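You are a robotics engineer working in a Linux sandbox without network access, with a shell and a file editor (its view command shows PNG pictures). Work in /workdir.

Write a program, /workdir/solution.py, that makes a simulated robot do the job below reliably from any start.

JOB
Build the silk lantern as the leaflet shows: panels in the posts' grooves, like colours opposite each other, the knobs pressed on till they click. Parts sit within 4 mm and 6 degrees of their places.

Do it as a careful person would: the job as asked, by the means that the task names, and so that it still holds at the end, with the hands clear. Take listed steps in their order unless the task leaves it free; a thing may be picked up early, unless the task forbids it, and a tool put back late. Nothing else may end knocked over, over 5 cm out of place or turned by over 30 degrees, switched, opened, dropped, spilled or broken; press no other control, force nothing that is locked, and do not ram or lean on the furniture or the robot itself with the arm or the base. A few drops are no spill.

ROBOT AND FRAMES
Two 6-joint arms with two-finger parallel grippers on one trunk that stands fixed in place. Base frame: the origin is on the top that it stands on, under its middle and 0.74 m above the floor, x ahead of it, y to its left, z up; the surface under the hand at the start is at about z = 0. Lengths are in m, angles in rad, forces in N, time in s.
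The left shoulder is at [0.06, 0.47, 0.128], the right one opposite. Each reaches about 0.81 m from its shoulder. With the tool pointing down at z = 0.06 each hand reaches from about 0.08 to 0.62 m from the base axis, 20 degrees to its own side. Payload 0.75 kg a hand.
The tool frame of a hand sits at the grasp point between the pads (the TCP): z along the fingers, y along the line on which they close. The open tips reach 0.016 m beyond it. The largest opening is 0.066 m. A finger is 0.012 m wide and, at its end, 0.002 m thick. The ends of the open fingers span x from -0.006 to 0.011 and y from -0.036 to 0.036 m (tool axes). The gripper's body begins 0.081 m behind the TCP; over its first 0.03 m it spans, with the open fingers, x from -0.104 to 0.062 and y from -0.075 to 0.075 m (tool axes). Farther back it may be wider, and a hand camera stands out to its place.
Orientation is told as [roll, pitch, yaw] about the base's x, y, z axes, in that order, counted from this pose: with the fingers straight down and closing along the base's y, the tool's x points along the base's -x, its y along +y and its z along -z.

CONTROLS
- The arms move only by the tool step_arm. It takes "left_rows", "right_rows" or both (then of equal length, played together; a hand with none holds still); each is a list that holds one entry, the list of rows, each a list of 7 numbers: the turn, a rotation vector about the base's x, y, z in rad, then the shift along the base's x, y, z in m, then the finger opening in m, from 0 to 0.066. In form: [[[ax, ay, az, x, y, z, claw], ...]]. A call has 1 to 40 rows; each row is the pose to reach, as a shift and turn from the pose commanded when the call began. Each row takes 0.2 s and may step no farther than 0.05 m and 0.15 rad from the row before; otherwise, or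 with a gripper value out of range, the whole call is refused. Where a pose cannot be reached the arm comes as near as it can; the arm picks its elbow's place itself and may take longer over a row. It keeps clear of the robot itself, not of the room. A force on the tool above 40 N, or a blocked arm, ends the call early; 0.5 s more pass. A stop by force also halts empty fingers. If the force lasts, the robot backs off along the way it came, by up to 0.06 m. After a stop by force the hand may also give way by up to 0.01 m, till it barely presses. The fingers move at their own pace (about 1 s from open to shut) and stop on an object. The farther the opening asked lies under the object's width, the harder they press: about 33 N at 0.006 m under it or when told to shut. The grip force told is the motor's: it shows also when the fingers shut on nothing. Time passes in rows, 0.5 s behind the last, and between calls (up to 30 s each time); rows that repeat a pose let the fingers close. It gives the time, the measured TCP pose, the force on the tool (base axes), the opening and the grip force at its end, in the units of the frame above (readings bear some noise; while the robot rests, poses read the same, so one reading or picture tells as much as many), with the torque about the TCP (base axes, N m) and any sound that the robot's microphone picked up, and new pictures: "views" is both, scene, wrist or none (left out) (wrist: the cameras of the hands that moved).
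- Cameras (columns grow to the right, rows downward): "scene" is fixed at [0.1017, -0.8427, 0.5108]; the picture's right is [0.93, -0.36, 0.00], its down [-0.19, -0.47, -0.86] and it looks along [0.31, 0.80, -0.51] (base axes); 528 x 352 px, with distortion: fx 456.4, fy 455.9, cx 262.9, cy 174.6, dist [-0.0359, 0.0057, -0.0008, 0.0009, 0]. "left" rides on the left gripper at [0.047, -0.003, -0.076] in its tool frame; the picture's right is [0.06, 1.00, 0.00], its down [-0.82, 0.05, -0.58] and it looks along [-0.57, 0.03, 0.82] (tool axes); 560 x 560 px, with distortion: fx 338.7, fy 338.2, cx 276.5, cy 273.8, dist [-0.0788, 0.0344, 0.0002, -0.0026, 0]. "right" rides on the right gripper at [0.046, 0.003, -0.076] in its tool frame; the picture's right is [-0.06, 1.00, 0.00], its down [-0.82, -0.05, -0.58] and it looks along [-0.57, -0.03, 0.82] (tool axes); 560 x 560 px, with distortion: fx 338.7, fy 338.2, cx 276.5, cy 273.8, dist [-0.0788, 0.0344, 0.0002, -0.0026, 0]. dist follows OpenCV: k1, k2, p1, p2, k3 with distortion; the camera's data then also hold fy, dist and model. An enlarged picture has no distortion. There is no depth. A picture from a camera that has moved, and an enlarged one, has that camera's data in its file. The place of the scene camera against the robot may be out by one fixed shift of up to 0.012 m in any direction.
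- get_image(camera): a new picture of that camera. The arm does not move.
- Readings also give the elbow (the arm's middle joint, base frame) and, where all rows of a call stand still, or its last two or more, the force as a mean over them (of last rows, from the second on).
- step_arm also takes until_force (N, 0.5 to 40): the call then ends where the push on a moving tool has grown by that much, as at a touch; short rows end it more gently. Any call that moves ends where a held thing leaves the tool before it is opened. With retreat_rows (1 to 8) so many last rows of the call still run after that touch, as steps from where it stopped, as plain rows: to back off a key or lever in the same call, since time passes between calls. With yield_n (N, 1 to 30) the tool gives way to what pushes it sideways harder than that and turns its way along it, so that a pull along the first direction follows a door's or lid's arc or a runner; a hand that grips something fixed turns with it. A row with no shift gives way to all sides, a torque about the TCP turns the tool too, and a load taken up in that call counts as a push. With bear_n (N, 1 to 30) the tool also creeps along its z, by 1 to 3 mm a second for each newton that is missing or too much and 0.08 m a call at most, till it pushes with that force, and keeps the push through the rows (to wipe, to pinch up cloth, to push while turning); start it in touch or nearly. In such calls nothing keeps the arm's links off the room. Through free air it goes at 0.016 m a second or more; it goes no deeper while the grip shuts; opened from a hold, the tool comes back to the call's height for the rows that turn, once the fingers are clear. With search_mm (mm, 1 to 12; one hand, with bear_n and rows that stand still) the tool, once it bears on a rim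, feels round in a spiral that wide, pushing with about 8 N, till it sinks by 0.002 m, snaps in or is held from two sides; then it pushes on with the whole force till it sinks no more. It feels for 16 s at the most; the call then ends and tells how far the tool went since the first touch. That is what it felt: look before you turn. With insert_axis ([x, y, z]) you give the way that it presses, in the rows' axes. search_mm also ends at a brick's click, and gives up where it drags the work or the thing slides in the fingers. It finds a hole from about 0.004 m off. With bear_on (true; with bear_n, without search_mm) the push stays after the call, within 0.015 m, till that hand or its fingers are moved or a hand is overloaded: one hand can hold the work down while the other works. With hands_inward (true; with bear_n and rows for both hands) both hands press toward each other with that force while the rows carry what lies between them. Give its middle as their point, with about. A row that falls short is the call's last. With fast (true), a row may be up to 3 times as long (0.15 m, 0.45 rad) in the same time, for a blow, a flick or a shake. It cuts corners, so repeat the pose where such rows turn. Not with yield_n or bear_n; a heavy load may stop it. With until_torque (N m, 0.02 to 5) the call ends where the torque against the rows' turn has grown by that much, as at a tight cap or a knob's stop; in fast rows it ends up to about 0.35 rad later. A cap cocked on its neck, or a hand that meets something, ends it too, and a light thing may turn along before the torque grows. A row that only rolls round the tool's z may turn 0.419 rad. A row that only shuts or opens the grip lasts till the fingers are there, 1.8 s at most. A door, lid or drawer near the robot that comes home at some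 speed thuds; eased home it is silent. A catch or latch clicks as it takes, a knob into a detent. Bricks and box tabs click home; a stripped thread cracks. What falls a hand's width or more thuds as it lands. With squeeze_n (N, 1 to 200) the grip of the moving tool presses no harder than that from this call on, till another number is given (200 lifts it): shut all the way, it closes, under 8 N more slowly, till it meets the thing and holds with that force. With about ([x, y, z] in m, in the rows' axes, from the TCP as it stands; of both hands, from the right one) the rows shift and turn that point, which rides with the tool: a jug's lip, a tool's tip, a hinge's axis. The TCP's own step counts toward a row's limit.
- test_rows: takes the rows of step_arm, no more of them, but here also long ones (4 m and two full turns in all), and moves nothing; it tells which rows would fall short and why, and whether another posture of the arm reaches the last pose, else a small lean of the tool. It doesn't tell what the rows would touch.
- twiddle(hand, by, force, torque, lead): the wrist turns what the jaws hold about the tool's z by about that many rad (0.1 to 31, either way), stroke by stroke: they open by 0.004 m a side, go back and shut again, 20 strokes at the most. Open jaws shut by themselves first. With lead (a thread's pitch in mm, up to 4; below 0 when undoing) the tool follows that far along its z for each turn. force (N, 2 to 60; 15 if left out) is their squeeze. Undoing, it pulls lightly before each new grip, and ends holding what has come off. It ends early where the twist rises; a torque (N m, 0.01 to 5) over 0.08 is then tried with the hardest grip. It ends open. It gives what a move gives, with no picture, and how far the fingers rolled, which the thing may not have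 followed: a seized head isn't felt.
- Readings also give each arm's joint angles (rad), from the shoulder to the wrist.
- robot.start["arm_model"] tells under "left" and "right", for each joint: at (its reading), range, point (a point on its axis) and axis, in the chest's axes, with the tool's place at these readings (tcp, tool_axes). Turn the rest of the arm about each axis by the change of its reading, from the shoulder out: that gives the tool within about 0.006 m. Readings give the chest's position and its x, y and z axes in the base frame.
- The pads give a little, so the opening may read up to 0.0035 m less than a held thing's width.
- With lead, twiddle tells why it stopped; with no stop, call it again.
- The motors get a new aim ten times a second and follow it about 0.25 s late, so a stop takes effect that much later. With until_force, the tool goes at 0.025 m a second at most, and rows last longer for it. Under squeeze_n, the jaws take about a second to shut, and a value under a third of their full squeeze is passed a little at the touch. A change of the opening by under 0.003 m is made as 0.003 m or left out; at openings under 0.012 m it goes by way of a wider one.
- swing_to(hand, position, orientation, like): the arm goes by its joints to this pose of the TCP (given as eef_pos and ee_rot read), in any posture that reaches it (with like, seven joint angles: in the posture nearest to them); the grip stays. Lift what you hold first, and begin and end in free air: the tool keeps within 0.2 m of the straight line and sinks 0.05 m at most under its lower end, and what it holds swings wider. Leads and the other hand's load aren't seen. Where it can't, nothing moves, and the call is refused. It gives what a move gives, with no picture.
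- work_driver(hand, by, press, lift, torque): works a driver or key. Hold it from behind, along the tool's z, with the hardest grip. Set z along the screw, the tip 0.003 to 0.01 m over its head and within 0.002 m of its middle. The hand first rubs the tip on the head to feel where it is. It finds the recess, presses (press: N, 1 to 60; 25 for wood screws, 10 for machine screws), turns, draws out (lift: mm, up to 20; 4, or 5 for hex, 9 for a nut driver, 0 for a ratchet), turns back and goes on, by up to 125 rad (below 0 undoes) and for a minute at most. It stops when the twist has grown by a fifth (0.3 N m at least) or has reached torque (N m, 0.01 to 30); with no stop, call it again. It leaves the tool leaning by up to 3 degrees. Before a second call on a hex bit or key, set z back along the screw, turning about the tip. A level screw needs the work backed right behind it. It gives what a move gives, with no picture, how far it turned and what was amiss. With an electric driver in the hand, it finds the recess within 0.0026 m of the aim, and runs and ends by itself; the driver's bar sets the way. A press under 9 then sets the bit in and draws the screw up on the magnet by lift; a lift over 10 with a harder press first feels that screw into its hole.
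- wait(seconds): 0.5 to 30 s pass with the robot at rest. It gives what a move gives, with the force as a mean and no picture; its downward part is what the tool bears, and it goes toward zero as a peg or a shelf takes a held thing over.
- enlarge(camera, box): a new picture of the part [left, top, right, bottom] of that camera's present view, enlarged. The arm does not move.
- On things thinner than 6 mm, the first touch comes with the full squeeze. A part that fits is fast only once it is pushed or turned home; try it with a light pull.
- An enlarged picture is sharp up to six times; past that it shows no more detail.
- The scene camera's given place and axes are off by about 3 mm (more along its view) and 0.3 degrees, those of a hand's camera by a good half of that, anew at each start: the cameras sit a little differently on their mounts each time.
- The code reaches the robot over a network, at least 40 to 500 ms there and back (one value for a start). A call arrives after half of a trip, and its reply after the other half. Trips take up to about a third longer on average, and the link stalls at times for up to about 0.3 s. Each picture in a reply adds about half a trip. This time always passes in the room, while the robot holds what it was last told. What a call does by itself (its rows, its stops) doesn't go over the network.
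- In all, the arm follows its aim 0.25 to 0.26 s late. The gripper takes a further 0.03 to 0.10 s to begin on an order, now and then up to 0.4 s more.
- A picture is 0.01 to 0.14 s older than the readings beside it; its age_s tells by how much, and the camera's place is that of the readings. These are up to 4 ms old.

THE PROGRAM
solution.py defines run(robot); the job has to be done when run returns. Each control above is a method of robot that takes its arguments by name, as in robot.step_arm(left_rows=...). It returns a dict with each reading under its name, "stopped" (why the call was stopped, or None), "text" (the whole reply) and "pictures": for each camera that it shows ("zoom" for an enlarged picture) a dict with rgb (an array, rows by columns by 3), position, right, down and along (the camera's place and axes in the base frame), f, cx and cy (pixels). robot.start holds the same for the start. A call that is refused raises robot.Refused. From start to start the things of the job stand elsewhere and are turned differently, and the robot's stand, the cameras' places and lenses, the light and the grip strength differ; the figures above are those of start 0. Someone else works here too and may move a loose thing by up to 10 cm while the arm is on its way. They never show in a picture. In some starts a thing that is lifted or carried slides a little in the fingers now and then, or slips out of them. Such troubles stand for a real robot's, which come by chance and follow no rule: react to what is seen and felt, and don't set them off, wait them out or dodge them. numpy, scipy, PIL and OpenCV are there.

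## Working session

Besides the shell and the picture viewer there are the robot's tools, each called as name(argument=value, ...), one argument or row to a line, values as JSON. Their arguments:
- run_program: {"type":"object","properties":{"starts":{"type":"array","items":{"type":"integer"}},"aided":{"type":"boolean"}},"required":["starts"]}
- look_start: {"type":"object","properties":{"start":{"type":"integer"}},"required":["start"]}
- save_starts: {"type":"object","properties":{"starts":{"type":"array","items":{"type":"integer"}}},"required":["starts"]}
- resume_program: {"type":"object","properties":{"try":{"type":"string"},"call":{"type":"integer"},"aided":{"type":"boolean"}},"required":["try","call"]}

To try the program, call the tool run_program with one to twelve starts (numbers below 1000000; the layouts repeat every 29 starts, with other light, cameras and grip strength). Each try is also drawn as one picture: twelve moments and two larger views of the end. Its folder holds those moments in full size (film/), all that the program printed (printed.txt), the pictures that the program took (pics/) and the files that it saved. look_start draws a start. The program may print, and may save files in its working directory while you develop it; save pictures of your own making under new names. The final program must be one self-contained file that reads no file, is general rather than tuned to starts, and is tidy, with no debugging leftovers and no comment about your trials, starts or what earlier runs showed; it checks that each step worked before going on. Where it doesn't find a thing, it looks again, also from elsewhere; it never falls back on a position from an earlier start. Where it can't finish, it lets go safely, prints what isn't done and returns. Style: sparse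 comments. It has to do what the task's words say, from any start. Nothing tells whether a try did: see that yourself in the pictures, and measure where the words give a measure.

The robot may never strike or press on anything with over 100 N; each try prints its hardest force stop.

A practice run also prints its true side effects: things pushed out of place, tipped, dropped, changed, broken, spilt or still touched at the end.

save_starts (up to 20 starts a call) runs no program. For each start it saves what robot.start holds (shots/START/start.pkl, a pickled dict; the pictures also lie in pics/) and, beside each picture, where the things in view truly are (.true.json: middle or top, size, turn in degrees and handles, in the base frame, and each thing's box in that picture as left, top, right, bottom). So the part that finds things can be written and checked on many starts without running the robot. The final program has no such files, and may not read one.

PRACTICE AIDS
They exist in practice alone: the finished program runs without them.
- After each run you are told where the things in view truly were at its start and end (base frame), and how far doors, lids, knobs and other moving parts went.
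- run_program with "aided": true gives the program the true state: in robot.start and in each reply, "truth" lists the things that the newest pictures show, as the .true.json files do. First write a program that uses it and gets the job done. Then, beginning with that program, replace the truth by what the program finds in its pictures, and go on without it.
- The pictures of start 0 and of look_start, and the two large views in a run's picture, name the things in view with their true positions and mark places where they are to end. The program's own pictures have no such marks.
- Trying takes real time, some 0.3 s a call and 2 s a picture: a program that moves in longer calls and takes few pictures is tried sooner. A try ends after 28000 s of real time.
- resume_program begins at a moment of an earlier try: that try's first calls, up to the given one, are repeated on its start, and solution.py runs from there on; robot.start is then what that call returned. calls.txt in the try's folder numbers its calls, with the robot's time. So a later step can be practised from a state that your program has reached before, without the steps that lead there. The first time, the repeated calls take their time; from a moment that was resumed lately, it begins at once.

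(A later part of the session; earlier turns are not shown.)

```bash
cd /workdir; cat src/p6_job.py
```

```text
# ---------------------------------------------------------------- the job

SEATED = {'candle': spread((0.2, 0.2, 1), (0.4, 0.4, 1)), 'post': spread((0.2, 0.2, 0.8), (0.25, 0.25, 0.2)),
          'panel': spread((0.3, 0.1, 0.3), (0.6, 0.5, 0.3)), 'frame': spread((0.2, 0.2, 0.5), (0.7, 0.7, 0.4)),
          'knob': spread((1, 1, 1), (0.6, 0.6, 0.5))}
SLID = spread((0.1, 2.5, 0.1), (1.5, 0.05, 2))
BLURRED = spread((0.3, 0.5, 0.3), (0.1, 0.1, 0.3))
SIDEWAYS = np.array([1, 0, 1, 0, 1, 0])
AWKWARD = 1.5


class Builder(Scene):

    def __init__(self, robot):
        super().__init__(robot)
        self.seats, self.homes, self.lost, self.backstops, self.setbacks = [], {}, [], [], 0

    def built(self):
        return [self.base] + [seat.part for seat in self.seats if seat.part]

    # ------------------------------------------------------------ taking and setting down

    def holder(self, part):
        return next((arm for arm in (self.right, self.left) if arm.held is part), None)

    def take(self, arm, part, G, upright=True):
        """Closes the hand on a part by the grasp G, coming from above or else along the fingers."""
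        kind, reach = KINDS[part.name], Reach(arm, upright=upright)
        above = reach.away(part.pose() @ G)
        if not self.holder(part):
            self.homes[part] = [(part.parent, part.T)]
        arm.claw = kind.open
        height = next((h for h in (0.06, 0.045) if reach.strain(part.pose() @ G, h) < 2
                       and reach.free(part.pose() @ G, h, kind.open, part)), kind.lift)
        arm.travel(arm.tool.joints_for(shifted(part.pose() @ G, above * height)))
        for height in (0.022, 0.0):
            before = part.pose()
            self.world.doubt(part, spread((0.5, 0, 0), 0) * (part.name == 'panel'))
            score = self.track([arm.look()], [part], [ON_TABLE * k for k in (0.3, 1, 2.5)], part.level(above))
            if score is not None and score < 1.2 or norm((part.pose() - before)[:3, 3]) > 0.02:
                raise Astray(part)
            arm.straight(shifted(part.pose() @ G, above * (height + 3 * MM)), 0.008)
        miss = arm.settle(part.pose() @ G, np.zeros((1, 3)), 0.9 * MM, 3, above)
        arm.grip(0.0, kind.squeeze)
        say('grip', part.name, arm.opening / MM, miss / MM, (inv(G) @ inv(part.pose()) @ arm.pose())[:3, 3] / MM)
        askew = 0.02 * norm(G[::2, 1]) * (part.name == 'panel')
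        if not max(1.5 * MM, kind.width - 4.2 * MM) < arm.opening < kind.width + 1.2 * MM + askew:
            arm.grip(kind.open)
            raise Astray(part, 'was missed')
        self.hold(arm, part, G)

    def hold(self, arm, part, G):
        """Takes a part to be where the closed pads put it."""
        off = inv(arm.pose()) @ part.pose() @ G
        G = squared(G) if part.name == 'panel' else G
        self.world.place(part, arm.tool, pose(off[:3, 3] * (1, 0, 1), rot_y(turn_of(off)[1])) @ inv(G), np.zeros(6))
        self.world.doubt(part, spread((1.5 if part.name in ('knob', 'candle') else 0.3, 1, 0.3), (0.8, 0.3, 0.8)), G)
        arm.held = part
        self.G = G  # dev

    def pick(self, arm, part, G):
        kind, in_lantern = KINDS[part.name], part.parent is self.base
        self.take(arm, part, G)
        arm.rise(max(kind.lift, (kind.entry + 0.03 - part.pose()[2, 3]) * in_lantern), 0.006)

    def let_go(self, arm, by=0.012):
        part, arm.held = arm.held, None
        self.world.place(part, None, part.pose(), spread(1, 1.5))
        arm.grip(min(WIDE, KINDS[part.name].width + by))

    def set_down(self, arm, T):
        part = arm.held
        arm.travel(arm.tool.joints_for(shifted(T @ inv(part.T), Z * 0.04)))
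        self.track([arm.look()], [part], [SLID * k for k in (0.6, 1.5, 4)], arm.pads(), 1.65)
        arm.straight(shifted(T @ inv(part.T), Z * 6 * MM), 0.008)
        arm.straight(shifted(T @ inv(part.T), -Z * MM), 0.002, learn=0, rest=1)
        self.let_go(arm)
        self.world.place(part, None, T, ON_TABLE)
        arm.rise(0.05, 0.008)

    @contextlib.contextmanager
    def foresight(self, part):
        """Gives the right hand's reach as it will be once it is this part's turn."""
        self.world.keep_out['lantern'] = plain_shape((-70, -70, 0), (70, 70, 185), BLACK), self.base.pose()
        try:
            yield Reach(self.right, self.all('post') + self.all('panel') if part.name in ('knob', 'frame') else ())
        finally:
            del self.world.keep_out['lantern']

    def bare_spots(self, part, lying=False):
        """Places on the table from which the right hand takes a part with ease; a lying one points to its shoulder."""
        disc = cv2.circle(np.zeros((29, 29), np.float32), (14, 14), 14, 1, -1)
        places = Plan(self.views, (0.08, -0.54), (0.48, 0.14)).search([(TABLE, 0.0, disc / disc.sum())], count=70, apart=0.035)
        places = [T for score, T in places if score > 0.6]
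        if lying:
            places = [T @ pose(R=rot_z(np.arctan2(y, x) + swing)) @ LYING[part.name] for T in places for swing in (0, -0.6, 0.6)
                      for x, y, _ in [self.right.chain.shoulder - T[:3, 3]]]
        places = np.array(places).reshape(-1, 4, 4)
        others = self.world.obstacles(but=[part])
        with self.foresight(part) as reach:
            return [Spot(T, 4 if lying and part.name == 'post' else 12) for T in places[gaps(part.shape, places, others) > 0.03]
                    if reach.can_take(part, T, 8 if lying else 0.2)]

    def set_aside(self, part, lying=False, spots=None):
        """Stands or lays a part on a bare spot, with either hand. False if neither can."""
        spots = self.bare_spots(part, lying) if spots is None else spots
        for arm in (self.right, self.left):
            if self.holder(part) not in (arm, None):
                continue
            if arm is self.left:
                self.park(self.right)
            plan = best_plan(arm, part, spots, ways=cross_grasps(part.name) if lying else None)
            if plan:
                G, spot, turn = plan
                say('note', 'aside', lying, part.name, arm.side, spot.T[:2, 3], G[:3, 2])
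                if not arm.held:
                    self.pick(arm, part, G)
                self.set_down(arm, spot.T @ turn)
                self.park(self.left)
                return True
        return False

    def stand_up(self, part):
        """Stands a part on a bare spot. If it lies awkwardly, it is first laid elsewhere or pushed clear."""
        for _ in range(4):
            if self.set_aside(part):
                return
            if part.name in LYING and self.set_aside(part, lying=True):
                continue
            push = not self.holder(part) and shove((self.left, self.right), part)
            if push:
                self.push(part, push)
                self.seek(part, [(None, part.T)])
            elif self.holder(part) or not self.clear_round(part):
                break
        raise Trouble('cannot stand the %s up' % part.name)

    # ------------------------------------------------------------ seating

    def steady(self):
        """A post that nothing touches stands upright in its socket."""
        for seat in self.seats:
            if seat.name == 'post' and seat.part:
                off = inv(seat.T) @ seat.part.T
                top = apply(off, Z * POST_WOOD) * (1, 1, 0)
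                foot = np.clip(top, -0.6 * MM, 0.6 * MM)
                R = rot_of(np.cross(Z, np.clip(top - foot, -3 * MM, 3 * MM)) * 0.4 / POST_WOOD) @ rot_z(np.clip(yaw_of(off), -0.05, 0.05))
                self.world.place(seat.part, self.base, seat.T @ pose(foot, R), SEATED['post'])

    def landmarks(self, but=()):
        return [part for part in self.built() if part.name not in ('panel', 'knob') and part not in but]

    def follow_lantern(self, view, but=()):
        """Measures the lantern in a view. Gives the parts that served as landmarks."""
        self.steady()
        fixed = self.landmarks(but)
        score = self.track([view], fixed, [NUDGED * k for k in (1, 5, 16)], good=1.4, by_colour=False)
        if score is not None and score < 1.05:
            raise Astray(self.base)
        return fixed

    def inspect(self):
        """Measures the lantern from above."""
        arm, top = self.right, apply(self.base.pose(), Z * POST_TOP)
        view = self.peek(arm, top, 0.27, within=25 * DEG, ignore=self.built()) or self.peek(arm, top, 0.25, ignore=self.built())
        if view:
            fixed = self.follow_lantern(view)
            fit(self.world, [zoom for zoom in [arm.zoom(apply(self.base.pose(), square(0.07, POST_TOP)))] if zoom], fixed)
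        say('inspect', [np.r_[apply(inv(s.T) @ s.part.T, Z * POST_WOOD)[:2] / MM, yaw_of(inv(s.T) @ s.part.T) / DEG] for s in self.seats[1:5] if s.name == 'post' and s.part])

    def gauge(self, arm, earlier=None, clear=1.05):
        """Finds how a panel sits between the pads, from its top corners or, given a list of earlier views, also its foot.

        Gives the enlarged views and how far the corners were off.
        """
        part, world, whole = arm.held, self.world, earlier is not None
        near = np.sign(apply(inv(part.T), arm.camera.T[:3, 3])[0])
        corners = (np.array([(-48, 0, 114), (48, 0, 114), (48, 0, 0)]) * (near, 1, 1) * MM)[:2 + whole]
        zooms = [arm.zoom(apply(part.pose(), corners[:1]), 140), arm.zoom(apply(part.pose(), corners[1:]), 150 + 70 * whole)]
        if not all(zooms):
            raise Trouble('the panel has swung out of view')
        for _ in range(1 + 2 * whole):
            T = inv(arm.camera.T) @ part.T
            ends = [Corner([pair[k > 0] for pair in [zooms, *(earlier or ())]], T, corner, k != 1) for k, corner in enumerate(corners)]
            ways = np.array([end.way for end in ends])
            misses, scores = corner_misses(ends, arm.pads()[:3, 3], 0.7 * (not whole))
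            say('  gauge', misses / MM, scores)
            off = np.abs(misses).max() if scores.min() > clear else np.inf
            if whole or 0.6 * MM < off < np.inf:
                world.doubt(part, SLID * (1, 1, 1, 1, 0, 1), arm.pads())
                A = adjoint(inv(T)) @ world.relative(part, arm.camera)
                world.update(np.c_[np.cross(corners, ways), ways] @ A, misses, np.full(len(corners), 0.1 * MM))
            if whole:
                world.doubt(part, BLURRED * SIDEWAYS, arm.pads())
                fit(world, zooms, [part])
            if off < 0.4 * MM:
                break
        return zooms, off

    def sight(self, arm, seat, close=True, touching=False):
        """Measures the held part and its seat. Gives how far a panel's corners were off."""
        part, kind, world = arm.held, KINDS[seat.name], self.world
        view = arm.look()
        fixed = self.follow_lantern(view, seat.supports() if touching else ())
        zooms, off = [], 0
        if seat.name != 'panel':
            score = self.track([view], [part], [SLID * k for k in (0.6, 1.5, 4)], arm.pads(), 1.65)
            if score is not None and score < 1.1:
                raise Trouble('cannot tell how the %s sits in the hand' % part.name)
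        elif part.pose()[2, 3] > POST_TOP - 0.012:
            zooms, off = self.gauge(arm)
        if close:
            marks = Marks(world, view, part).points
            zooms += [arm.zoom(apply(part.pose(), points)) for points in kind.sights
                      if (norm(marks - points.mean(0)) < np.ptp(points[:, 0])).any()]
            world.doubt(part, BLURRED * (SIDEWAYS if seat.name == 'panel' else 1), arm.pads())
            world.doubt(self.base, NUDGED)
            fine = fit(world, [zoom for zoom in zooms if zoom], fixed + [part])
            say('  zoom', [(b.name, *f) for b, f in fine.items() if f[1]])
        say('sight', turn_of(part.T @ self.G) / DEG, (part.T @ self.G)[:3, 3] / MM)
        return off

    def seat_it(self, arm, seat, turn):
        part, kind = arm.held, KINDS[seat.name]

        def aim(depth, offset=np.eye(4)):
            return shifted(seat.pose(depth) @ offset @ turn @ inv(part.T), Z * (seat.depth() - depth))

        def sunk():
            return seat.depth() - apply(inv(seat.pose()) @ part.pose(), kind.feet)[:, 2].max()

        def state():
            return apply(inv(seat.pose() @ turn) @ part.pose(), kind.feet[:2]) / MM - (kind.feet[:2] + Z * seat.depth()) / MM

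        def backdrops():
            """Shifts toward the lantern's middle at which a panel's foot stands out, best against the table."""
            outside = [y for y in (-0.042, -0.048, -0.054) for T in [aim(-HOVER - 4 * MM, pose(Y * y))]
                       if arm.strain(T) < 1.5 and arm.clearance([arm.tool.joints_for(T)])[0] > 0.012]
            return outside + [0.019, 0.025, 0.031]

        def line_up(attempt):
            if seat.name == 'panel':
                earlier = []
                for k, inward in enumerate(backdrops() + backdrops()[:2]):
                    arm.straight(aim(-HOVER - (12, 3)[k % 2] * MM, pose(Y * inward)))
                    zooms, off = self.gauge(arm, earlier, np.interp(k, (1, 5), (1.05, 0.75)))
                    if earlier and off < 0.4 * MM:
                        break
                    earlier = [zooms]
                else:
                    raise Trouble('cannot tell how the panel sits in the hand')
                arm.straight(aim(-HOVER), 0.006)
                self.sight(arm, seat, False)
                arm.settle(aim(-0.026), apply(part.T, kind.feet), MM, 4)
            for height in (9 * MM, 4 * MM):
                arm.straight(aim(-height), 0.004)
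                if MM < self.sight(arm, seat) < np.inf or sunk() < -height - 4 * MM:
                    return False
            x, y, yaw = RNG.normal(size=3) * np.clip(attempt - 1, 0, 3) * (0.17 * MM, 0.17 * MM, 0.15 * DEG)
            miss = arm.settle(aim(-1.8 * MM, pose((x, y, 0), rot_z(yaw))), apply(part.T, kind.feet), kind.within)
            say('settled', seat.name, attempt, miss / MM, state())
            return True

        def lower(depth, first):
            arm.straight(shifted(arm.pose(), Z * (sunk() - depth)) if first else aim(depth), 0.0015 if depth < 0.015 else 0.004, learn=0)
            felt = sunk()
            try:
                self.sight(arm, seat, False, touching=True)
            except Astray:  # a part that is stuck bends the wrist
                return False
            say('  stage', depth / MM, felt / MM, sunk() / MM, state())
            if depth > 0.1:
                return sunk() > depth - 0.025
            return sunk() > 0.95 * depth - 2 * MM and (depth > 0.015 or felt - sunk() < 1.5 * MM)

        height = 0.04 if arm.strain(aim(-0.04)) < 1.5 else HOVER
        arm.travel(arm.tool.joints_for(aim(-height, pose(Y * backdrops()[0] * (seat.name == 'panel')))))
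        for attempt in range(6):
            self.sight(arm, seat, False)
            if line_up(attempt) and all(lower(depth, depth == kind.stages[0]) for depth in kind.stages):
< truncated lines 283-363 >
...elper = scoop.arm, scoop.helper
        say('note', 'scoop', scoop.arm.side, bool(scoop.helper), scoop.frame[:2, 3] / MM, scoop.frame[:2, 0], scoop.side, scoop.way, scoop.rise, scoop.lean)
        if helper:
            moved = self.hover(helper, part, scoop.stop, Scoop.OPEN)
            scoop.frame, stop = moved @ scoop.frame, moved @ scoop.stop
            helper.straight(shifted(stop, self.touch_down(helper, stop) - Z * 1.5 * MM), 0.002, learn=0)
        scoop.frame = self.hover(arm, part, scoop.start(), Scoop.OPEN) @ scoop.frame
        inside = inv(scoop.frame) @ part.pose()
        scoop.frame = shifted(scoop.frame, self.touch_down(arm, scoop.start()))
        arm.glide([scoop.start(), blend(scoop.start(), scoop.tool(), 0.7)])
        for share in (1, 0.75, 0.55):
            if arm.follow([arm.tool.joints_for(T) for T in [scoop.tool(), *scoop.tools(6, share)]], 0.004, learn=0):
                break
            scoop.frame = shifted(scoop.frame, Z * 0.5 * MM)
            arm.straight(shifted(scoop.start(), Z * MM), 0.004, learn=0)
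        if scoop.wall:
            scoop.gap += 0.01
            self.backstops.append(scoop.wall)
            self.world.place(scoop.wall, None, shifted(scoop.wall.pose(), scoop.frame[:3, 0] * 0.01), ON_TABLE)
        arm.look()  # dev
        arm.grip(0.0, KINDS['panel'].squeeze)
        say('note', 'scooped', arm.opening / MM)
        if 1.5 * MM < arm.opening < 9 * MM:
            self.world.place(part, None, scoop.tilted(scoop.rise + 9) @ inside, np.zeros(6))
            self.hold(arm, part, inv(part.pose()) @ arm.pose())
        else:
            arm.grip(Scoop.OPEN)
        if helper:
            helper.straight(helper.pose() @ pose(-Z * 0.03), 0.008)
            helper.rise(0.04)
        arm.straight(shifted(arm.pose(), Z * 0.07 - scoop.frame[:3, 0] * 0.008), 0.006)
        if helper:
            self.park(helper)
        return arm.held is part

    def clear_round(self, fallen):
        """Moves the frame or a knob from beside a fallen thing to a far spot or the empty holder. Gives whether it did."""
        middle = apply(fallen.pose(), fallen.shape.middle)

        def distance(part, T):
            return min(norm(T[:3, 3] - middle), off_middle(T) + 0.05) - part.shape.radius

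        loose = [part for part in self.all('frame') + self.all('knob') if not part.parent and part is not fallen]
        for part in sorted(loose, key=lambda part: distance(part, part.pose())):
            if distance(part, part.pose()) > 0.14:
                break
            spots = [Spot(holder.pose() @ pose(Z * STAND_TOP, rot_z(yaw * DEG)), 4) for holder in self.world.bodies()
                     if holder.name == 'holder' and part.name == 'frame' and part.pose()[2, 3] < 0.01 for yaw in (0, 22, 45, 67)]
            others = self.world.things(but=[part])
            spots = [spot for spot in spots if gaps(part.shape, shifted(spot.T, Z * 0.012)[None], others)[0] > 8 * MM]
            spots = spots or [spot for spot in self.bare_spots(part) if distance(part, spot.T) > 0.17]
            if self.set_aside(part, spots=spots):
                return True
        return False

    def rescue(self, part):
        """Gets a fallen panel into either hand."""
        arms = self.left, self.right
        for _ in range(12):
            walls = [self.base] + [body for body in self.world.bodies() if body.shape.stuff[0] == PINE and self.backstops.count(body) < 2]
            for arm in arms:
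                self.park(arm)
            hold, level = rim_hold(arms, part, part.pose()), flat_pose(part.pose())
            if hold:
                arm, G = hold
                say('note', 'rim', arm.side, G[:3, 3] / MM, G[:3, 2])
                self.take(arm, part, G, False)
                arm.rise(max(0.06, 0.04 - apply(part.pose(), part.shape.cloud)[:, 2].min()), 0.006)
                return
            flat = apply(part.pose(), part.shape.cloud)[:, 2].max() < 0.011
            scoop = flat and min(scoops(arms, part, level, walls), key=lambda way: way[0] + RNG.random(), default=(0, None))[1]
            push = flat and not scoop and next_push(arms, part, level, walls)
            if not (scoop or push) and self.clear_round(part):
                continue
            if not (scoop or push):
                push = flat and next_push(arms, part, level, walls, self.all('knob') + self.all('frame')) or shove(arms, part)
                if not push:
                    break
            if push:
                self.push(part, push)
            elif scoop and self.scoop(part, scoop):
                return
            self.seek(part, [(None, part.T)])
        raise Trouble('cannot get hold of the fallen panel')

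    # ------------------------------------------------------------ fetching

    def face(self, arm, giver, part):
        """Measures a panel in the other hand by a look at its face."""
        middle, way = apply(part.pose(), part.shape.middle), part.pose()[:3, 1]
        view = self.peek(arm, middle, 0.25, way * np.sign(way @ (middle - arm.chain.shoulder - 0.3 * Z)), 60 * DEG, [part])
        if view:
            self.track([view], [part], [SLID * k for k in (1, 3, 6)], giver.pads(), 1.65)

    def hand_over(self, giver, taker, part, wanted):
        """One hand holds a panel out, and the other takes it by one of the wanted grasps. Gives that one, or None."""
        self.park(taker)
        meet = meeting(giver, taker, part, wanted)
        if not meet:
            return None
        own, q, G = meet
        say('pass', giver.side, giver.tool.pose_at(q)[:3, 3], own[:3, 2], own[:3, 3], tilt_of(giver.tool.pose_at(q) @ inv(own)) / DEG)
        if not giver.held:
            self.pick(giver, part, own)
        giver.travel(q)
        self.world.doubt(part, SLID * 2, giver.pads())
        if self.setbacks:
            self.face(taker, giver, part)
        self.take(taker, part, G, False)
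        giver.held = None
        giver.grip(KINDS['panel'].open)
        giver.straight(giver.pose() @ pose(-Z * 0.06))
        self.park(giver)
        return G

    def pick_for(self, part, seats, limit=np.inf):
        """Picks a resting part up with the right hand, if it can then be seated. Gives (grasp, seat, turn), or None."""
        plan = None if self.holder(part) else best_plan(self.right, part, seats, limit)
        if plan:
            self.pick(self.right, part, plan[0])
        return plan

    def fetch_panel(self, part, seats):
        """Gets a panel's top into the right hand, passing it from hand to hand where needed."""
        left, right = self.left, self.right
        if not self.holder(part) and not part.parent:
            self.rescue(part)
        plan = self.pick_for(part, seats, AWKWARD)
        if plan:
            return plan
        options = list(plans(right, part, seats))
        tops, sides = [G for G, *_ in options], [G for G, _ in side_grasps() if abs(G[0, 2]) > 0.8]
        for _ in range(4):
            if not right.held:
                taken = self.hand_over(left, right, part, tops)
                plan = next((option for option in options if option[0] is taken), None) or self.pick_for(part, seats)
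                if plan:
                    break
            useful = [side for top in tops for side in sides if apart(left, side, top)]
            if (left.held or self.hand_over(right, left, part, useful[:8]) is None) \
                    and (right.held or self.hand_over(left, right, part, sides) is None):
                break
        return plan

    def fetch(self, part, seats):
        """Gets a part into the right hand. Gives (grasp, seat, turn)."""
        if part.name == 'panel':
            plan = self.fetch_panel(part, seats)
        else:
            if self.holder(part) or part.name != 'frame' and tilt_of(part.pose()) > 10 * DEG:
                self.stand_up(part)
            if part.shape is self.shapes['plain post']:
                turn, = self.find_grooves(part, [pose()])
                self.world.place(part, None, part.pose() @ turn, ON_TABLE)
                part.shape = self.shapes['post']
            plan = self.pick_for(part, seats, AWKWARD)
            if not plan:
                self.set_aside(part)
                plan = self.pick_for(part, seats)
            if not plan:
                self.stand_up(part)
                plan = self.pick_for(part, seats)
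        if not plan:
            raise Astray(part, 'is hard to get at')
        return plan

    # ------------------------------------------------------------ the steps

    def make_room(self):
        """Draws the base nearer if a side is out of reach, and moves what the lantern would put out of reach."""
        for _ in range(2):
            if hardest_panel(self.right, self.seats, np.zeros(3)) > 0.7:
                self.draw_base()
        for part in self.all('knob') + self.all('frame'):
            with self.foresight(part) as reach:
                easy = reach.can_take(part, part.pose(), AWKWARD)
            if not easy:
                self.set_aside(part)

    def draw_base(self):
        """Pulls the base along by the shut fingertips in its hollow."""
        arm, base = self.right, self.base
        others = self.world.obstacles(but=[base])
        toward = unit((arm.chain.shoulder - base.pose()[:3, 3]) * (1, 1, 0))
        shifts = [rot_z(angle * DEG) @ toward * far * MM for angle in range(-60, 61, 15) for far in (15, 25, 35, 45)]
        shifts = [(min(hardest_panel(arm, self.seats, shift), 9) + 10 * norm(shift) - shift @ toward, shift) for shift in shifts
                  if gaps(base.shape, np.array([shifted(base.pose(), shift * t) for t in (0.5, 1)]), others).min() > 0.01]
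        if not shifts:
            return
        shift = min(shifts, key=lambda pair: pair[0])[1]
        say('note', 'draw', shift * 1000)
        heading = np.arctan2(-shift[1], -shift[0])
        arm.claw = 0.0
        arm.travel(arm.tool.joints_for(pose(apply(base.pose(), Z * 0.09), rot_z(heading) @ TOOL_DOWN)))
        self.follow_lantern(arm.look())
        T = pose(apply(base.pose(), Z * (BASE_TOP + 4 * MM)), rot_z(heading) @ TOOL_DOWN)
        arm.straight(T, 0.008)
        arm.straight(shifted(T, shift + unit(shift) * 0.012), 0.004, learn=0)
        arm.straight(shifted(T, shift), 0.004, learn=0)
        arm.rise(0.07)
        self.world.place(base, None, shifted(base.pose(), shift), ON_TABLE * 1.5)
        self.follow_lantern(arm.look())

    def open_seats(self, part):
        seats = [seat for seat in self.seats if seat.name == part.name and not seat.part]
        if part.name != 'panel':
            return seats
        return [seat for seat in seats if seat.opposite.part and seat.opposite.part.shape is part.shape] \
            or [seat for seat in seats if not seat.opposite.part]

    def well_held(self, part):
        """Whether a part could be seated as it sits in the hand."""
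        if part.name != 'panel':
            return part.shape is not self.shapes['plain post']
        return any(norm(off[:3, 3]) < 0.02 and norm(turn_of(off)) < 0.3 for G, _ in grasps('panel') for off in [part.T @ G])

    def install(self, name, count):
        """Sees to it that this many parts of a kind are in their seats."""
        arm = self.right
        if sum(part.name == name for part in self.built()) >= count:
            return
        loose = [part for part in self.all(name) if part not in self.built()]
        loose.sort(key=lambda part: (part.parent is not None, norm(part.pose()[:3, 3] - arm.chain.shoulder)))
        part = arm.held or self.left.held or loose[self.setbacks // 3 % len(loose)]
        plan = None
        if arm.held and self.setbacks % 2 and self.well_held(part):
            plan = best_plan(arm, part, self.open_seats(part))
        elif name in ('panel', 'frame') and not self.holder(part):
            self.inspect()
        say('plan', name)
        _, seat, turn = plan or self.fetch(part, self.open_seats(part))
        self.homes[part][1:] = [(self.base, seat.T @ turn)]
        arm.sounds = ''
        self.seat_it(arm, seat, turn)
        clicked = name != 'knob' or self.press(arm)
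        self.leave(arm, seat, turn)
        if not (clicked or self.tamp(arm, part)):
            print('No click was heard from a knob.')

    def recover(self):
        """Gets the hands clear, and finds what was lost."""
        for arm in (self.right, self.left):
            arm.note(self.robot.wait(seconds=0.5))
            arm.check_grip()
            if arm is self.right or not arm.held:
                deep = KINDS[arm.held.name].entry + HOVER - arm.held.pose()[2, 3] if arm.held else 0
                if arm.pose()[2, 3] < 0.27 or deep > 0:
                    arm.rise(max(0.05, deep), 0.008)
        while self.lost:
            thing = self.lost[0]
            if not self.holder(thing):
                self.seek(thing, self.homes.get(thing, [(thing.parent, thing.T)]))
                for seat in self.open_seats(thing):
                    if seat.holds(thing):
                        seat.part = thing
                        if thing.name == 'knob':
                            self.right.sounds = ''
                            self.tamp(self.right, thing)
            self.lost.pop(0)

    def persist(self, step, *arguments):
        """Tries a step until it works."""
        for count in range(8):
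            self.setbacks = count
            try:
                if count:
                    self.recover()
                return step(*arguments)
            except Defeat:
                raise
            except (Trouble, self.robot.Refused) as trouble:
                print('Setback:', trouble)
                say('note', trouble)
                if isinstance(trouble, Astray) and trouble.thing not in self.lost:
                    self.lost.append(trouble.thing)
        raise Trouble('gave up after too many setbacks')

    def build(self):
        self.survey()
        self.seats = lantern_seats(self.base)
        self.persist(self.make_room)
        for name, total in (('candle', 1), ('post', 4), ('panel', 4), ('frame', 1), ('knob', 4)):
            for count in range(1, total + 1):
                self.persist(self.install, name, count)

    def stand_clear(self):
        """Sets down whatever is still held, and parks the arms."""
        for arm in (self.right, self.left):
            with contextlib.suppress(Trouble, self.robot.Refused):
                if arm.held:
                    self.recover()
                    plan = best_plan(arm, arm.held, self.bare_spots(arm.held))
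                    if plan:
                        self.set_down(arm, plan[1].T @ plan[2])
                self.park(arm)


def run(robot):
    builder = Builder(robot)
    try:
        builder.build()
    except Trouble as trouble:
        undone = [seat.name for seat in builder.seats if not seat.part] or ['all']
        print('Stopped: %s. Not in place: %s.' % (trouble, ', '.join(undone)))
    builder.stand_clear()
```

```bash
cd /workdir; sed -n 440,545p src/p2_vision.py; cat gr.py gt.py gg.py; ls states | tr '\n' ' '
```

```text
    marks = [m for m in (Marks(world, view, body) for view in views for body in bodies) if len(m)]
    for m in marks:
        m.measure(5)
    if marks:
        world.P, _ = settle(marks, (1.2, 0.9, 0.7, 0.7), world.P, moved)
    found = {}
    for body in bodies:
        mine = [m for m in marks if m.body is body]
        for m in mine:
            m.match(1.0)
        quality = np.concatenate([m.quality for m in mine] + [[]])
        found[body] = (float((quality > 0.25).mean()) if len(quality) else 0.0, len(quality))
    return found


ACROSS, SPANS = np.arange(-160, 161) * MM / 8, np.arange(2, 15, 0.25) * MM


def most(values, span):
    return cv2.dilate(values, np.ones((span, 1)))[:, 0]


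def end_scores(view, pixels, jointed, free):
    """How much each row of a strip of pixels looks like the end of a bar, for each span from there to a joint."""
    tones = cv2.GaussianBlur(pick_up(view.tones, pixels), (0, 0), 1.5)
    slopes = norm(np.gradient(cv2.blur(tones, (7, 1)), axis=0))
    lines, outside = slopes[:, [24, 32, 40]].min(1), np.minimum(most(slopes[:, 3], 7), most(slopes[:, 61], 7))
    along = norm(np.gradient(cv2.blur(tones, (1, 7)), axis=1))
    sides = np.minimum(along[:, 6:18].max(1), along[:, 47:59].max(1))
    middle = median_filter(tones[:, 24:41].mean(1), (25, 1))
    step = np.pad(norm(middle[14:] - middle[:-14]), 7)

    def level(values, at, span=1):
        return np.interp(ACROSS + at, ACROSS, cv2.blur(values / (values + 0.012), (1, span))[:, 0])

    if not free:
        lines = cv2.GaussianBlur(lines, (1, 0), 0, sigmaY=3)[:, 0]
    score = level(lines, 0) - 0.25 * (ACROSS / 0.02) ** 2 + 0.4 * step / (step + 0.2)
    if free:
        score += 0.7 * (level(sides, -2.2 * MM, 24) - level(sides, 2.2 * MM, 24))
        score -= np.interp(ACROSS - 8 * MM, ACROSS, np.clip(most(step, 101) * 2 - 0.4, 0, 1))
        score -= 0.4 * np.clip(1.5 * outside / (lines + 0.005) - 0.5, 0, 1)
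    joints = [0.8 * level(most(lines, 7), -span) - 0.6 * level(most(lines, max(1, int(8 * span / MM) - 20)), -span / 2) for span in SPANS]
    return (score + jointed * np.array(joints)) * (lines >= np.maximum(most(lines, 7), 0.002)) * view.inside(pixels[:, 32], 12)


class Corner:
    """Where a corner of a held panel may lie across the line of sight.

    The panel, at T in the camera, shows edge-on, as an even strip that stops at a free corner. A joint lies 9 mm
    inside each top corner. Views from different places differ only in what lies behind.
    """

    def __init__(self, views, T, point, free):
        self.point, self.eye = point, inv(T)[:3, 3]
        self.ray = point - self.eye
        self.way = unit(np.cross(Y, self.ray))
        self.way *= np.sign(self.way[0] * point[0])
        strip = apply(T, point + ACROSS[:, None, None] * self.way + np.outer(np.arange(-32, 33) * MM / 8, Y))
        self.sharp = np.array([end_scores(view, view.pixels(strip), point[2] > 0, free) for view in views])
        self.blunt = maximum_filter(self.sharp, (1, 1, 5))

    def shows_at(self, points):
        sights = points - self.eye
        return sights @ self.way * norm(self.ray) / (sights @ unit(self.ray))

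    def likely(self):
        scores, places = self.blunt.mean(0).max(0), []
        for _ in range(4):
            places.append(self.exactly(ACROSS[scores.argmax()]))
            scores[np.abs(ACROSS - places[-1]) < MM] = 0
        return places

    def exactly(self, place):
        return ACROSS[((self.sharp.max(1) + 0.01) * (np.abs(ACROSS - place) < 0.3 * MM)).argmax(1)].mean()

    def judge(self, turns, shifts):
        """For each move of the panel: where the corner would show, and its score there in each view."""
        end, joint, top = (self.shows_at(turns @ (self.point + off * MM) + shifts)
                           for off in (0 * X, -9 * np.sign(self.point[0]) * X, 114 * Z))
        span, row = (np.interp(at, grid, np.arange(len(grid))).round().astype(int) for at, grid in ((end - joint, SPANS), (end, ACROSS)))
        if self.point[2] == 0:
            return end, np.where(end > top + 2 * MM, self.blunt[:, span, row], 0.5)
        return end, 2 * self.blunt[:, span, row] - self.blunt.max(1)[:, row]


def corner_misses(corners, pads, trust):
    """How far the corners are off, and how clearly, by that slide of the panel between the pads which fits them all best."""
    angles = np.arange(-30, 30, 0.1) * DEG
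    turns, tops, found = Rotation.from_rotvec(np.outer(angles, Y)).as_matrix(), corners[:2], []
    for places in itertools.product(*(corner.likely() for corner in tops)):
        normals = np.array([corner.way * norm(corner.ray) - place * unit(corner.ray) for corner, place in zip(tops, places)])
        shifts = (np.linalg.pinv(normals * (1, 0, 1)) @ [(corner.eye - turns @ corner.point) @ n for corner, n in zip(tops, normals)]).T
        ends, scores = map(np.array, zip(*(corner.judge(turns, shifts) for corner in corners)))
        total = scores.mean(1).sum(0) - (angles / 0.5) ** 2 - (norm(turns @ pads + shifts - pads) / 0.03) ** 2
        best = total.argmax()
        found.append((total[best] + trust * np.sum(np.abs(places) < 0.6 * MM), ends[:, best], scores[..., best].min(1)))
    _, misses, scores = max(found, key=lambda option: option[0])
    return np.array([corner.exactly(miss) if score > 0.6 else miss for corner, miss, score in zip(corners, misses, scores)]), scores


def colour_match(world, view, body):
    """The share of the body's expected pixels that have its colours, and how many pixels those are."""
    T = view.pose()
    seen = apply(inv(T) @ body.pose(), body.shape.cloud)
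    if seen[:, 2].max() < 0.02:
# the real slides
exec(open('dev.py').read())
def say(*x): print(*[np.round(v,1) for v in x[1:]],end=';')
for run,st,q in (('049_start117',453,[455,456,458,459,461,462,464,465]),('050_start123',425,[427,428,430,431,433,434]),('052_start134',285,[287,288,290,291,293,294]),('052_start139',458,[460,461,463,464,466,467]),('053_start143',386,[388,389,391,392,394,395,397,398])):
    try: b=ld('%s_%d'%(run,st))
    except FileNotFoundError: continue
    L=load('runs/'+run); a=b.right; part=a.held; print(run)
    a.zoom=lambda *x:View(dec(list(L[q.pop(0)][2]['pictures'].values())[0]),a.camera).balance(b.world); earlier=None
    while q:
        z,off=b.gauge(a,earlier); earlier=[] if earlier is None else [z]; print(' ->',round(off*1000,1), np.round(turn_of(part.T@b.G)/DEG,1)[1],np.round((part.T@b.G)[:3,3]/MM,1))
# gauge test with artificial slides: gt.py variant
import os
exec(open('dev.py').read())
from gg import groups
import inspect, textwrap
src=open('src/p6_job.py').read(); a0=src.index('    def gauge'); src=textwrap.dedent(src[a0:src.index('    def sight')])
for k in range(1,len(sys.argv)-1,2):
    assert sys.argv[k] in src; src=src.replace(sys.argv[k],sys.argv[k+1])
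exec(src); Builder.gauge=gauge
res=[]; rng=np.random.default_rng(1)
for d in sorted(glob.glob('runs/049*')+glob.glob('runs/05[0-3]*')):
    L=None
    for g in groups(d):
        if not g or not os.path.exists('states/%s_%d.pkl'%(d[5:],g[-1])) or (d[-3:]=='117' and g[-1]==465): continue
        L=L or load(d); b=ld('%s_%d'%(d[5:],g[-1])); a=b.right; part=a.held; T0=part.T; s0=b.world.snapshot()
        pics={c:dec(list(L[c][2]['pictures'].values())[0]) for c in g+[c-1 for c in g]}
        V={c:View(p,a.camera).balance(b.world) for c,p in pics.items()}
        for t in range(4):
            b.world.restore(s0); P=pose(Z*6*MM)
            dx,dz,ang=rng.normal(size=3)*(4*MM,3*MM,2.5*DEG); side=rng.normal(size=3)*(0.25*DEG,0.2*MM,0.25*DEG)
            b.world.place(part,a.tool,P@pose((dx,side[1],dz),rot_y(ang)@rot_x(side[0])@rot_z(side[2]))@inv(P)@T0,np.zeros(6))
            b.world.doubt(part,spread((0.3,1,0.3),(0.8,0.3,0.8)),a.pads())
            q=[]; a.zoom=lambda *x:V[q.pop(0)]
            q+=[g[0]-1,g[0]]; b.gauge(a); earlier=[]; ok=False
            for k in range(5):
                c=g[k%len(g)]; q+=[c-1,c]
                z,off=b.gauge(a,earlier)
                if earlier and off<0.4*MM: ok=True; break
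                earlier=[z]
            err=norm(apply(part.T,KINDS['panel'].feet)-apply(T0,KINDS['panel'].feet)).max()/MM
            res.append((ok,err,k))
            if not ok or err>1.5: print(d[-3:],g[-1],ok,np.round([err,dx/MM,dz/MM,ang/DEG],1),end=' | ')
r=np.array(res,float); print('\nn',len(r),'fail',(r[:,0]==0).sum(),'wrong',((r[:,0]==1)&(r[:,1]>1.5)).sum(),'views',r[:,2].mean()+1,'med err',np.median(r[:,1]))
# groups of whole-gauge calls per run
import glob,re,sys
def groups(d):
    out=[];cur=[]
    for l in open(d+'/say.txt'):
        w=l.split()
        if len(w)<3: continue
        if w[2]=='gauge' and len(w)==9:
            c=int(w[0])
            if cur and c-cur[-1]>4: out.append(cur); cur=[]
            if c not in cur: cur.append(c)
        elif w[2]=='note' and 'cannot tell' in l: cur=[]
    return out+[cur]
if __name__=='__main__':
    for d in sorted(glob.glob('runs/049*')+glob.glob('runs/05[0-3]*')):
        print(d[5:],*[g[-1] for g in groups(d) if g])
033_start65_103.pkl 033_start65_79.pkl 044_start100_232.pkl 044_start100_287.pkl 044_start100_344.pkl 044_start101_358.pkl 044_start101_563.pkl 044_start103_270.pkl 044_start103_331.pkl 044_start103_390.pkl 044_start104_416.pkl 044_start104_440.pkl 047_start100_66.pkl 047_start106_186.pkl 047_start106_192.pkl 047_start106_196.pkl 047_start106_299.pkl 048_start103_310.pkl 048_start103_312.pkl 049_start116_222.pkl 049_start116_281.pkl 049_start116_355.pkl 049_start116_427.pkl 049_start117_238.pkl 049_start117_316.pkl 049_start117_392.pkl 049_start117_453.pkl 049_start117_465.pkl 049_start118_202.pkl 049_start118_261.pkl 049_start118_335.pkl 049_start118_411.pkl 049_start119_274.pkl 049_start119_350.pkl 049_start119_428.pkl 049_start119_510.pkl 049_start120_223.pkl 049_start120_300.pkl 049_start120_371.pkl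 049_start120_442.pkl 049_start121_274.pkl 049_start121_348.pkl 049_start121_423.pkl 049_start121_457.pkl 049_start121_528.pkl 050_start122_211.pkl 050_start122_272.pkl 050_start122_357.pkl 050_start122_431.pkl 050_start123_208.pkl 050_start123_286.pkl 050_start123_363.pkl 050_start123_425.pkl 050_start123_521.pkl 050_start124_212.pkl 050_start124_271.pkl 050_start124_589.pkl 050_start124_667.pkl 050_start124_721.pkl 050_start125_217.pkl 050_start125_290.pkl 050_start125_364.pkl 050_start125_439.pkl 050_start126_233.pkl 050_start126_312.pkl 050_start126_386.pkl 050_start126_463.pkl 050_start127_213.pkl 050_start127_273.pkl 050_start127_350.pkl 050_start127_482.pkl 051_start128_234.pkl 051_start128_309.pkl 051_start128_390.pkl 051_start128_468.pkl 051_start129_231.pkl 051_start129_308.pkl 051_start129_383.pkl 051_start129_425.pkl 051_start129_501.pkl 051_start130_259.pkl 051_start130_331.pkl 051_start130_405.pkl 051_start130_485.pkl 051_start131_230.pkl 051_start131_304.pkl 051_start131_378.pkl 051_start131_450.pkl 051_start132_228.pkl 051_start132_309.pkl 051_start132_379.pkl 051_start132_458.pkl 051_start133_242.pkl 051_start133_324.pkl 051_start133_398.pkl 051_start133_477.pkl 052_start134_218.pkl 052_start134_285.pkl 052_start134_288.pkl 052_start134_31.pkl 052_start134_312.pkl 052_start134_383.pkl 052_start134_424.pkl 052_start135_227.pkl 052_start135_261.pkl 052_start135_333.pkl 052_start135_413.pkl 052_start135_489.pkl 052_start136_252.pkl 052_start136_331.pkl 052_start136_404.pkl 052_start136_478.pkl 052_start137_221.pkl 052_start137_294.pkl 052_start137_370.pkl 052_start137_442.pkl 052_start138_222.pkl 052_start138_302.pkl 052_start138_375.pkl 052_start138_452.pkl 052_start139_270.pkl 052_start139_309.pkl 052_start139_386.pkl 052_start139_458.pkl 052_start139_476.pkl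 052_start139_538.pkl 052_start139_618.pkl 053_start140_228.pkl 053_start140_302.pkl 053_start140_375.pkl 053_start140_453.pkl 053_start141_232.pkl 053_start141_316.pkl 053_start141_387.pkl 053_start141_465.pkl 053_start142_211.pkl 053_start142_292.pkl 053_start142_367.pkl 053_start142_442.pkl 053_start143_244.pkl 053_start143_321.pkl 053_start143_386.pkl 053_start143_398.pkl 053_start143_475.pkl 053_start144_227.pkl 053_start144_304.pkl 053_start144_375.pkl 053_start144_449.pkl 053_start163_223.pkl 053_start163_300.pkl 053_start163_376.pkl 053_start163_452.pkl 
```

```bash
cd /workdir; sed -n 276,368p src/p6_job.py; cat dev.py; cat mk.sh; cat devlog.py
```

```text
            return sunk() > 0.95 * depth - 2 * MM and (depth > 0.015 or felt - sunk() < 1.5 * MM)

        height = 0.04 if arm.strain(aim(-0.04)) < 1.5 else HOVER
        arm.travel(arm.tool.joints_for(aim(-height, pose(Y * backdrops()[0] * (seat.name == 'panel')))))
        for attempt in range(6):
            self.sight(arm, seat, False)
            if line_up(attempt) and all(lower(depth, depth == kind.stages[0]) for depth in kind.stages):
                break
            arm.rise(sunk() + (HOVER if seat.name == 'panel' else 0.012), 0.004)
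        else:
            raise Trouble('the %s does not go in' % seat.name)

    def press(self, arm):
        """Pushes straight down, harder step by step, until something clicks. Gives whether it did."""
        start = T = arm.pose()
        for _ in range(18):
            T = shifted(T, (start - arm.pose())[:3, 3] * (0.6, 0.6, 0) - Z * 2 * MM)
            if 'snap' in arm.sounds or not arm.follow([arm.tool.joints_for(T)], step=0.003, learn=0, rest=1):
                break
            say('press', (arm.pose() - start)[:3, 3] / MM, arm.reply['right_ft_force'])
        arm.follow([arm.q], learn=0)
        return 'snap' in arm.sounds

    def tamp(self, arm, knob):
        """Presses on a knob with the shut fingertips. Gives whether it clicked."""
        top, reach = apply(knob.pose(), Z * 0.025), Reach(arm)
        ways = [(cost + reach.strain(T, 0.03), T) for G, cost in grasps('knob')
                for T in [pose(top - G[:3, :3] @ (2.5 * MM, 0, 16 * MM), G[:3, :3])]]
        cost, T = min(ways, key=lambda way: way[0])
        arm.claw = 0.0
        arm.travel(arm.tool.joints_for(shifted(T, Z * 0.03)))
        arm.settle(shifted(T, Z * 3 * MM), np.zeros((1, 3)), MM, 3)
        arm.straight(T, 0.002)
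        clicked = self.press(arm)
        arm.rise(0.04, 0.008)
        return clicked

    def leave(self, arm, seat, turn):
        """Lets go of a seated part and checks that it stays."""
        part = arm.held
        self.let_go(arm)
        self.world.place(part, self.base, inv(self.base.pose()) @ seat.pose() @ turn, SEATED[seat.name])
        self.homes[part] = [(self.base, part.T)]
        seat.part = part
        arm.rise(0.05, 0.008)
        view = arm.look()
        self.follow_lantern(view)
        score = self.track([view], [part], [np.zeros(6)])
        say('seated', seat.name, score, turn_of(inv(seat.T @ turn) @ part.T) / DEG, (inv(seat.T @ turn) @ part.T)[:3, 3] / MM)
        if score is not None and score < 1.3 or not seat.holds(part):
            seat.part = None
            raise Astray(part)

    # ------------------------------------------------------------ fallen things

    def touch_down(self, arm, T):
        """Feels for the table under the pose T. Gives the shift from there to just clear of it."""
        for height in (0.01, 0.007):
            arm.straight(shifted(T, Z * height), 0.008)
        rest = arm.force()
        for height in np.arange(5, -5, -1.2) * MM:
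            if not arm.straight(shifted(T, Z * height), 0.002, learn=0) or (arm.force() - rest)[2] > 4:
                break
        say('touch', arm.side, height / MM, (arm.pose() - T)[:3, 3] / MM, arm.force())
        return Z * (np.clip((arm.pose() - T)[2, 3], 0, 4 * MM) + 0.8 * MM)

    def hover(self, arm, part, T, opening):
        """Takes a hand above the pose T and measures a part on the table from there. Gives how that moved it."""
        before, arm.claw = part.pose(), opening
        middle = apply(before, part.shape.middle) * (1, 1, 0)
        arm.travel(arm.tool.joints_for(shifted(T, Z * 0.04)))
        self.track([arm.look()], [part], [ON_TABLE * k for k in (0.3, 1)], part.level())
        moved = part.pose() @ inv(before)
        return pose(apply(moved, middle) * (1, 1, 0), rot_z(yaw_of(moved))) @ pose(-middle)

    def push(self, part, push):
        arm = push.arm
        say('note', 'push', push.arm.side, push.opening, push.frames[0][:2, 3] / MM, push.frames[-1][:2, 3] / MM)
        push.frames[0] = self.hover(arm, part, push.start(), push.opening) @ push.frames[0]
        floor = self.touch_down(arm, push.start())
        arm.glide([shifted(F @ push.hand, floor) for F in push.between(6)])
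        arm.straight(shifted(push.frames[-1] @ pose(-X * 6 * MM) @ push.hand, floor + Z * 2 * MM), 0.004, learn=0)
        arm.rise(0.05, 0.008)
        self.world.place(part, None, push.frames[-1] @ inv(push.frames[0]) @ part.pose(), ON_TABLE)

    def scoop(self, part, scoop):
        """Gives whether the hand got hold of the panel."""
        arm, helper = scoop.arm, scoop.helper
        say('note', 'scoop', scoop.arm.side, bool(scoop.helper), scoop.frame[:2, 3] / MM, scoop.frame[:2, 0], scoop.side, scoop.way, scoop.rise, scoop.lean)
        if helper:
            moved = self.hover(helper, part, scoop.stop, Scoop.OPEN)
            scoop.frame, stop = moved @ scoop.frame, moved @ scoop.stop
            helper.straight(shifted(stop, self.touch_down(helper, stop) - Z * 1.5 * MM), 0.002, learn=0)
import sys,glob,pickle
for _f in sorted(glob.glob('/workdir/src/p*.py')): exec(compile(open(_f).read(),_f,'exec'))
from rr import *; from mont import mont
from truth import things,start as start_of
def show(world,view,bodies,sc=1,crop=None):
    im=cv2.resize(view.rgb,None,fx=sc,fy=sc,interpolation=cv2.INTER_CUBIC)
    for b in bodies:
        m=Marks(world,view,b)
        if not len(m): continue
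        m.measure(4); m.match(1.0)
        for u,q in zip(m.project()[0],m.quality): cv2.circle(im,tuple(int(round(((v+.5)*sc-.5)*16)) for v in u),14,(0,255,0) if q>.25 else (255,0,0),-1,cv2.LINE_AA,4)
    return im if crop is None else im[crop[1]*sc:crop[3]*sc,crop[0]*sc:crop[2]*sc]
np.set_printoptions(suppress=True,linewidth=200)
def say(*a): pass
def ld(name):
    class U(pickle.Unpickler):
        def find_class(s,m,n): return globals()[n] if m=='__main__' else super().find_class(m,n)
    return U(open('/workdir/states/%s.pkl'%name,'rb')).load()
def top(b,mark=(),sc=500):
    im=np.full((int(.9*sc),int(.66*sc),3),255,np.uint8)
    for n in b.world.bodies():
        if n.shape.stuff[0]!=BLACK:
            h=cv2.convexHull(((apply(n.pose(),n.shape.cloud)[:,:2]*(1,-1)+(0,.3))*sc).astype(np.int32)); cv2.polylines(im,[h],True,(255,0,0) if n in mark else (0,0,0))
    return im
def parked(b):
    for a in (b.left,b.right): a.stand_at(a.chain.solve(pose(a.chain.shoulder+(.24,0,.17),TOOL_DOWN)),.066); a.claw=.066
cd /workdir && cat src/p*.py devlog.py > solution.py
if [ -n "$1" ]; then echo "SCEN='$1'" >> solution.py; cat scen.py >> solution.py; fi
python -c "import solution"


import pickle as _pk, traceback as _tb, time as _time, resource as _rs
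_st={}
def _f(x):
    if isinstance(x,(float,np.floating)): return '%.2f'%x
    if isinstance(x,(list,tuple,np.ndarray)): return '['+' '.join(_f(y) for y in x)+']'
    return str(x)
def say(*a):
    r=_st.get('r'); print('%d t%.0f '%(r.n,r.clock)+' '.join(_f(x) for x in a),file=r.txt,flush=True) if r else print(*map(_f,a))
class Log:
    def __init__(s,robot):
        s.r=robot; s.start=robot.start; s.Refused=robot.Refused; s.clock=0; s.n=-1
        s.txt=open('say.txt','w'); s.out=open('log.pkl','wb'); s.add(('start',{},robot.start))
    def add(s,x): s.n+=1; _pk.dump(x,s.out); s.out.flush()
    def __getattr__(s,n):
        f=getattr(s.r,n)
        def g(**kw):
            try: r=f(**kw)
            except s.Refused as e: say('REFUSED',n,str(e)[:200]); s.add((n,kw,{'refused':str(e)})); raise
            s.clock=r.get('clock',s.clock); k=dict(r); k['pictures']={c:dict(p,rgb=cv2.imencode('.png',np.ascontiguousarray(p['rgb']))[1]) for c,p in r.get('pictures',{}).items()}
            s.add((n,kw,k))
            if r.get('stopped') or r.get('heard') or 'out of reach' in r.get('text',''): say('!!',n,r.get('stopped'),r.get('heard'),'OUT OF REACH' if 'out of reach' in r['text'] else '')
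            return r
        return g
_run=run
def run(robot):
    r=_st['r']=Log(robot); t0=_time.process_time()
    try: _run(r)
    except Exception: say(_tb.format_exc()); print(_tb.format_exc()[-600:])
    say('cpu',_time.process_time()-t0,_rs.getrusage(0).ru_maxrss//1024)
```

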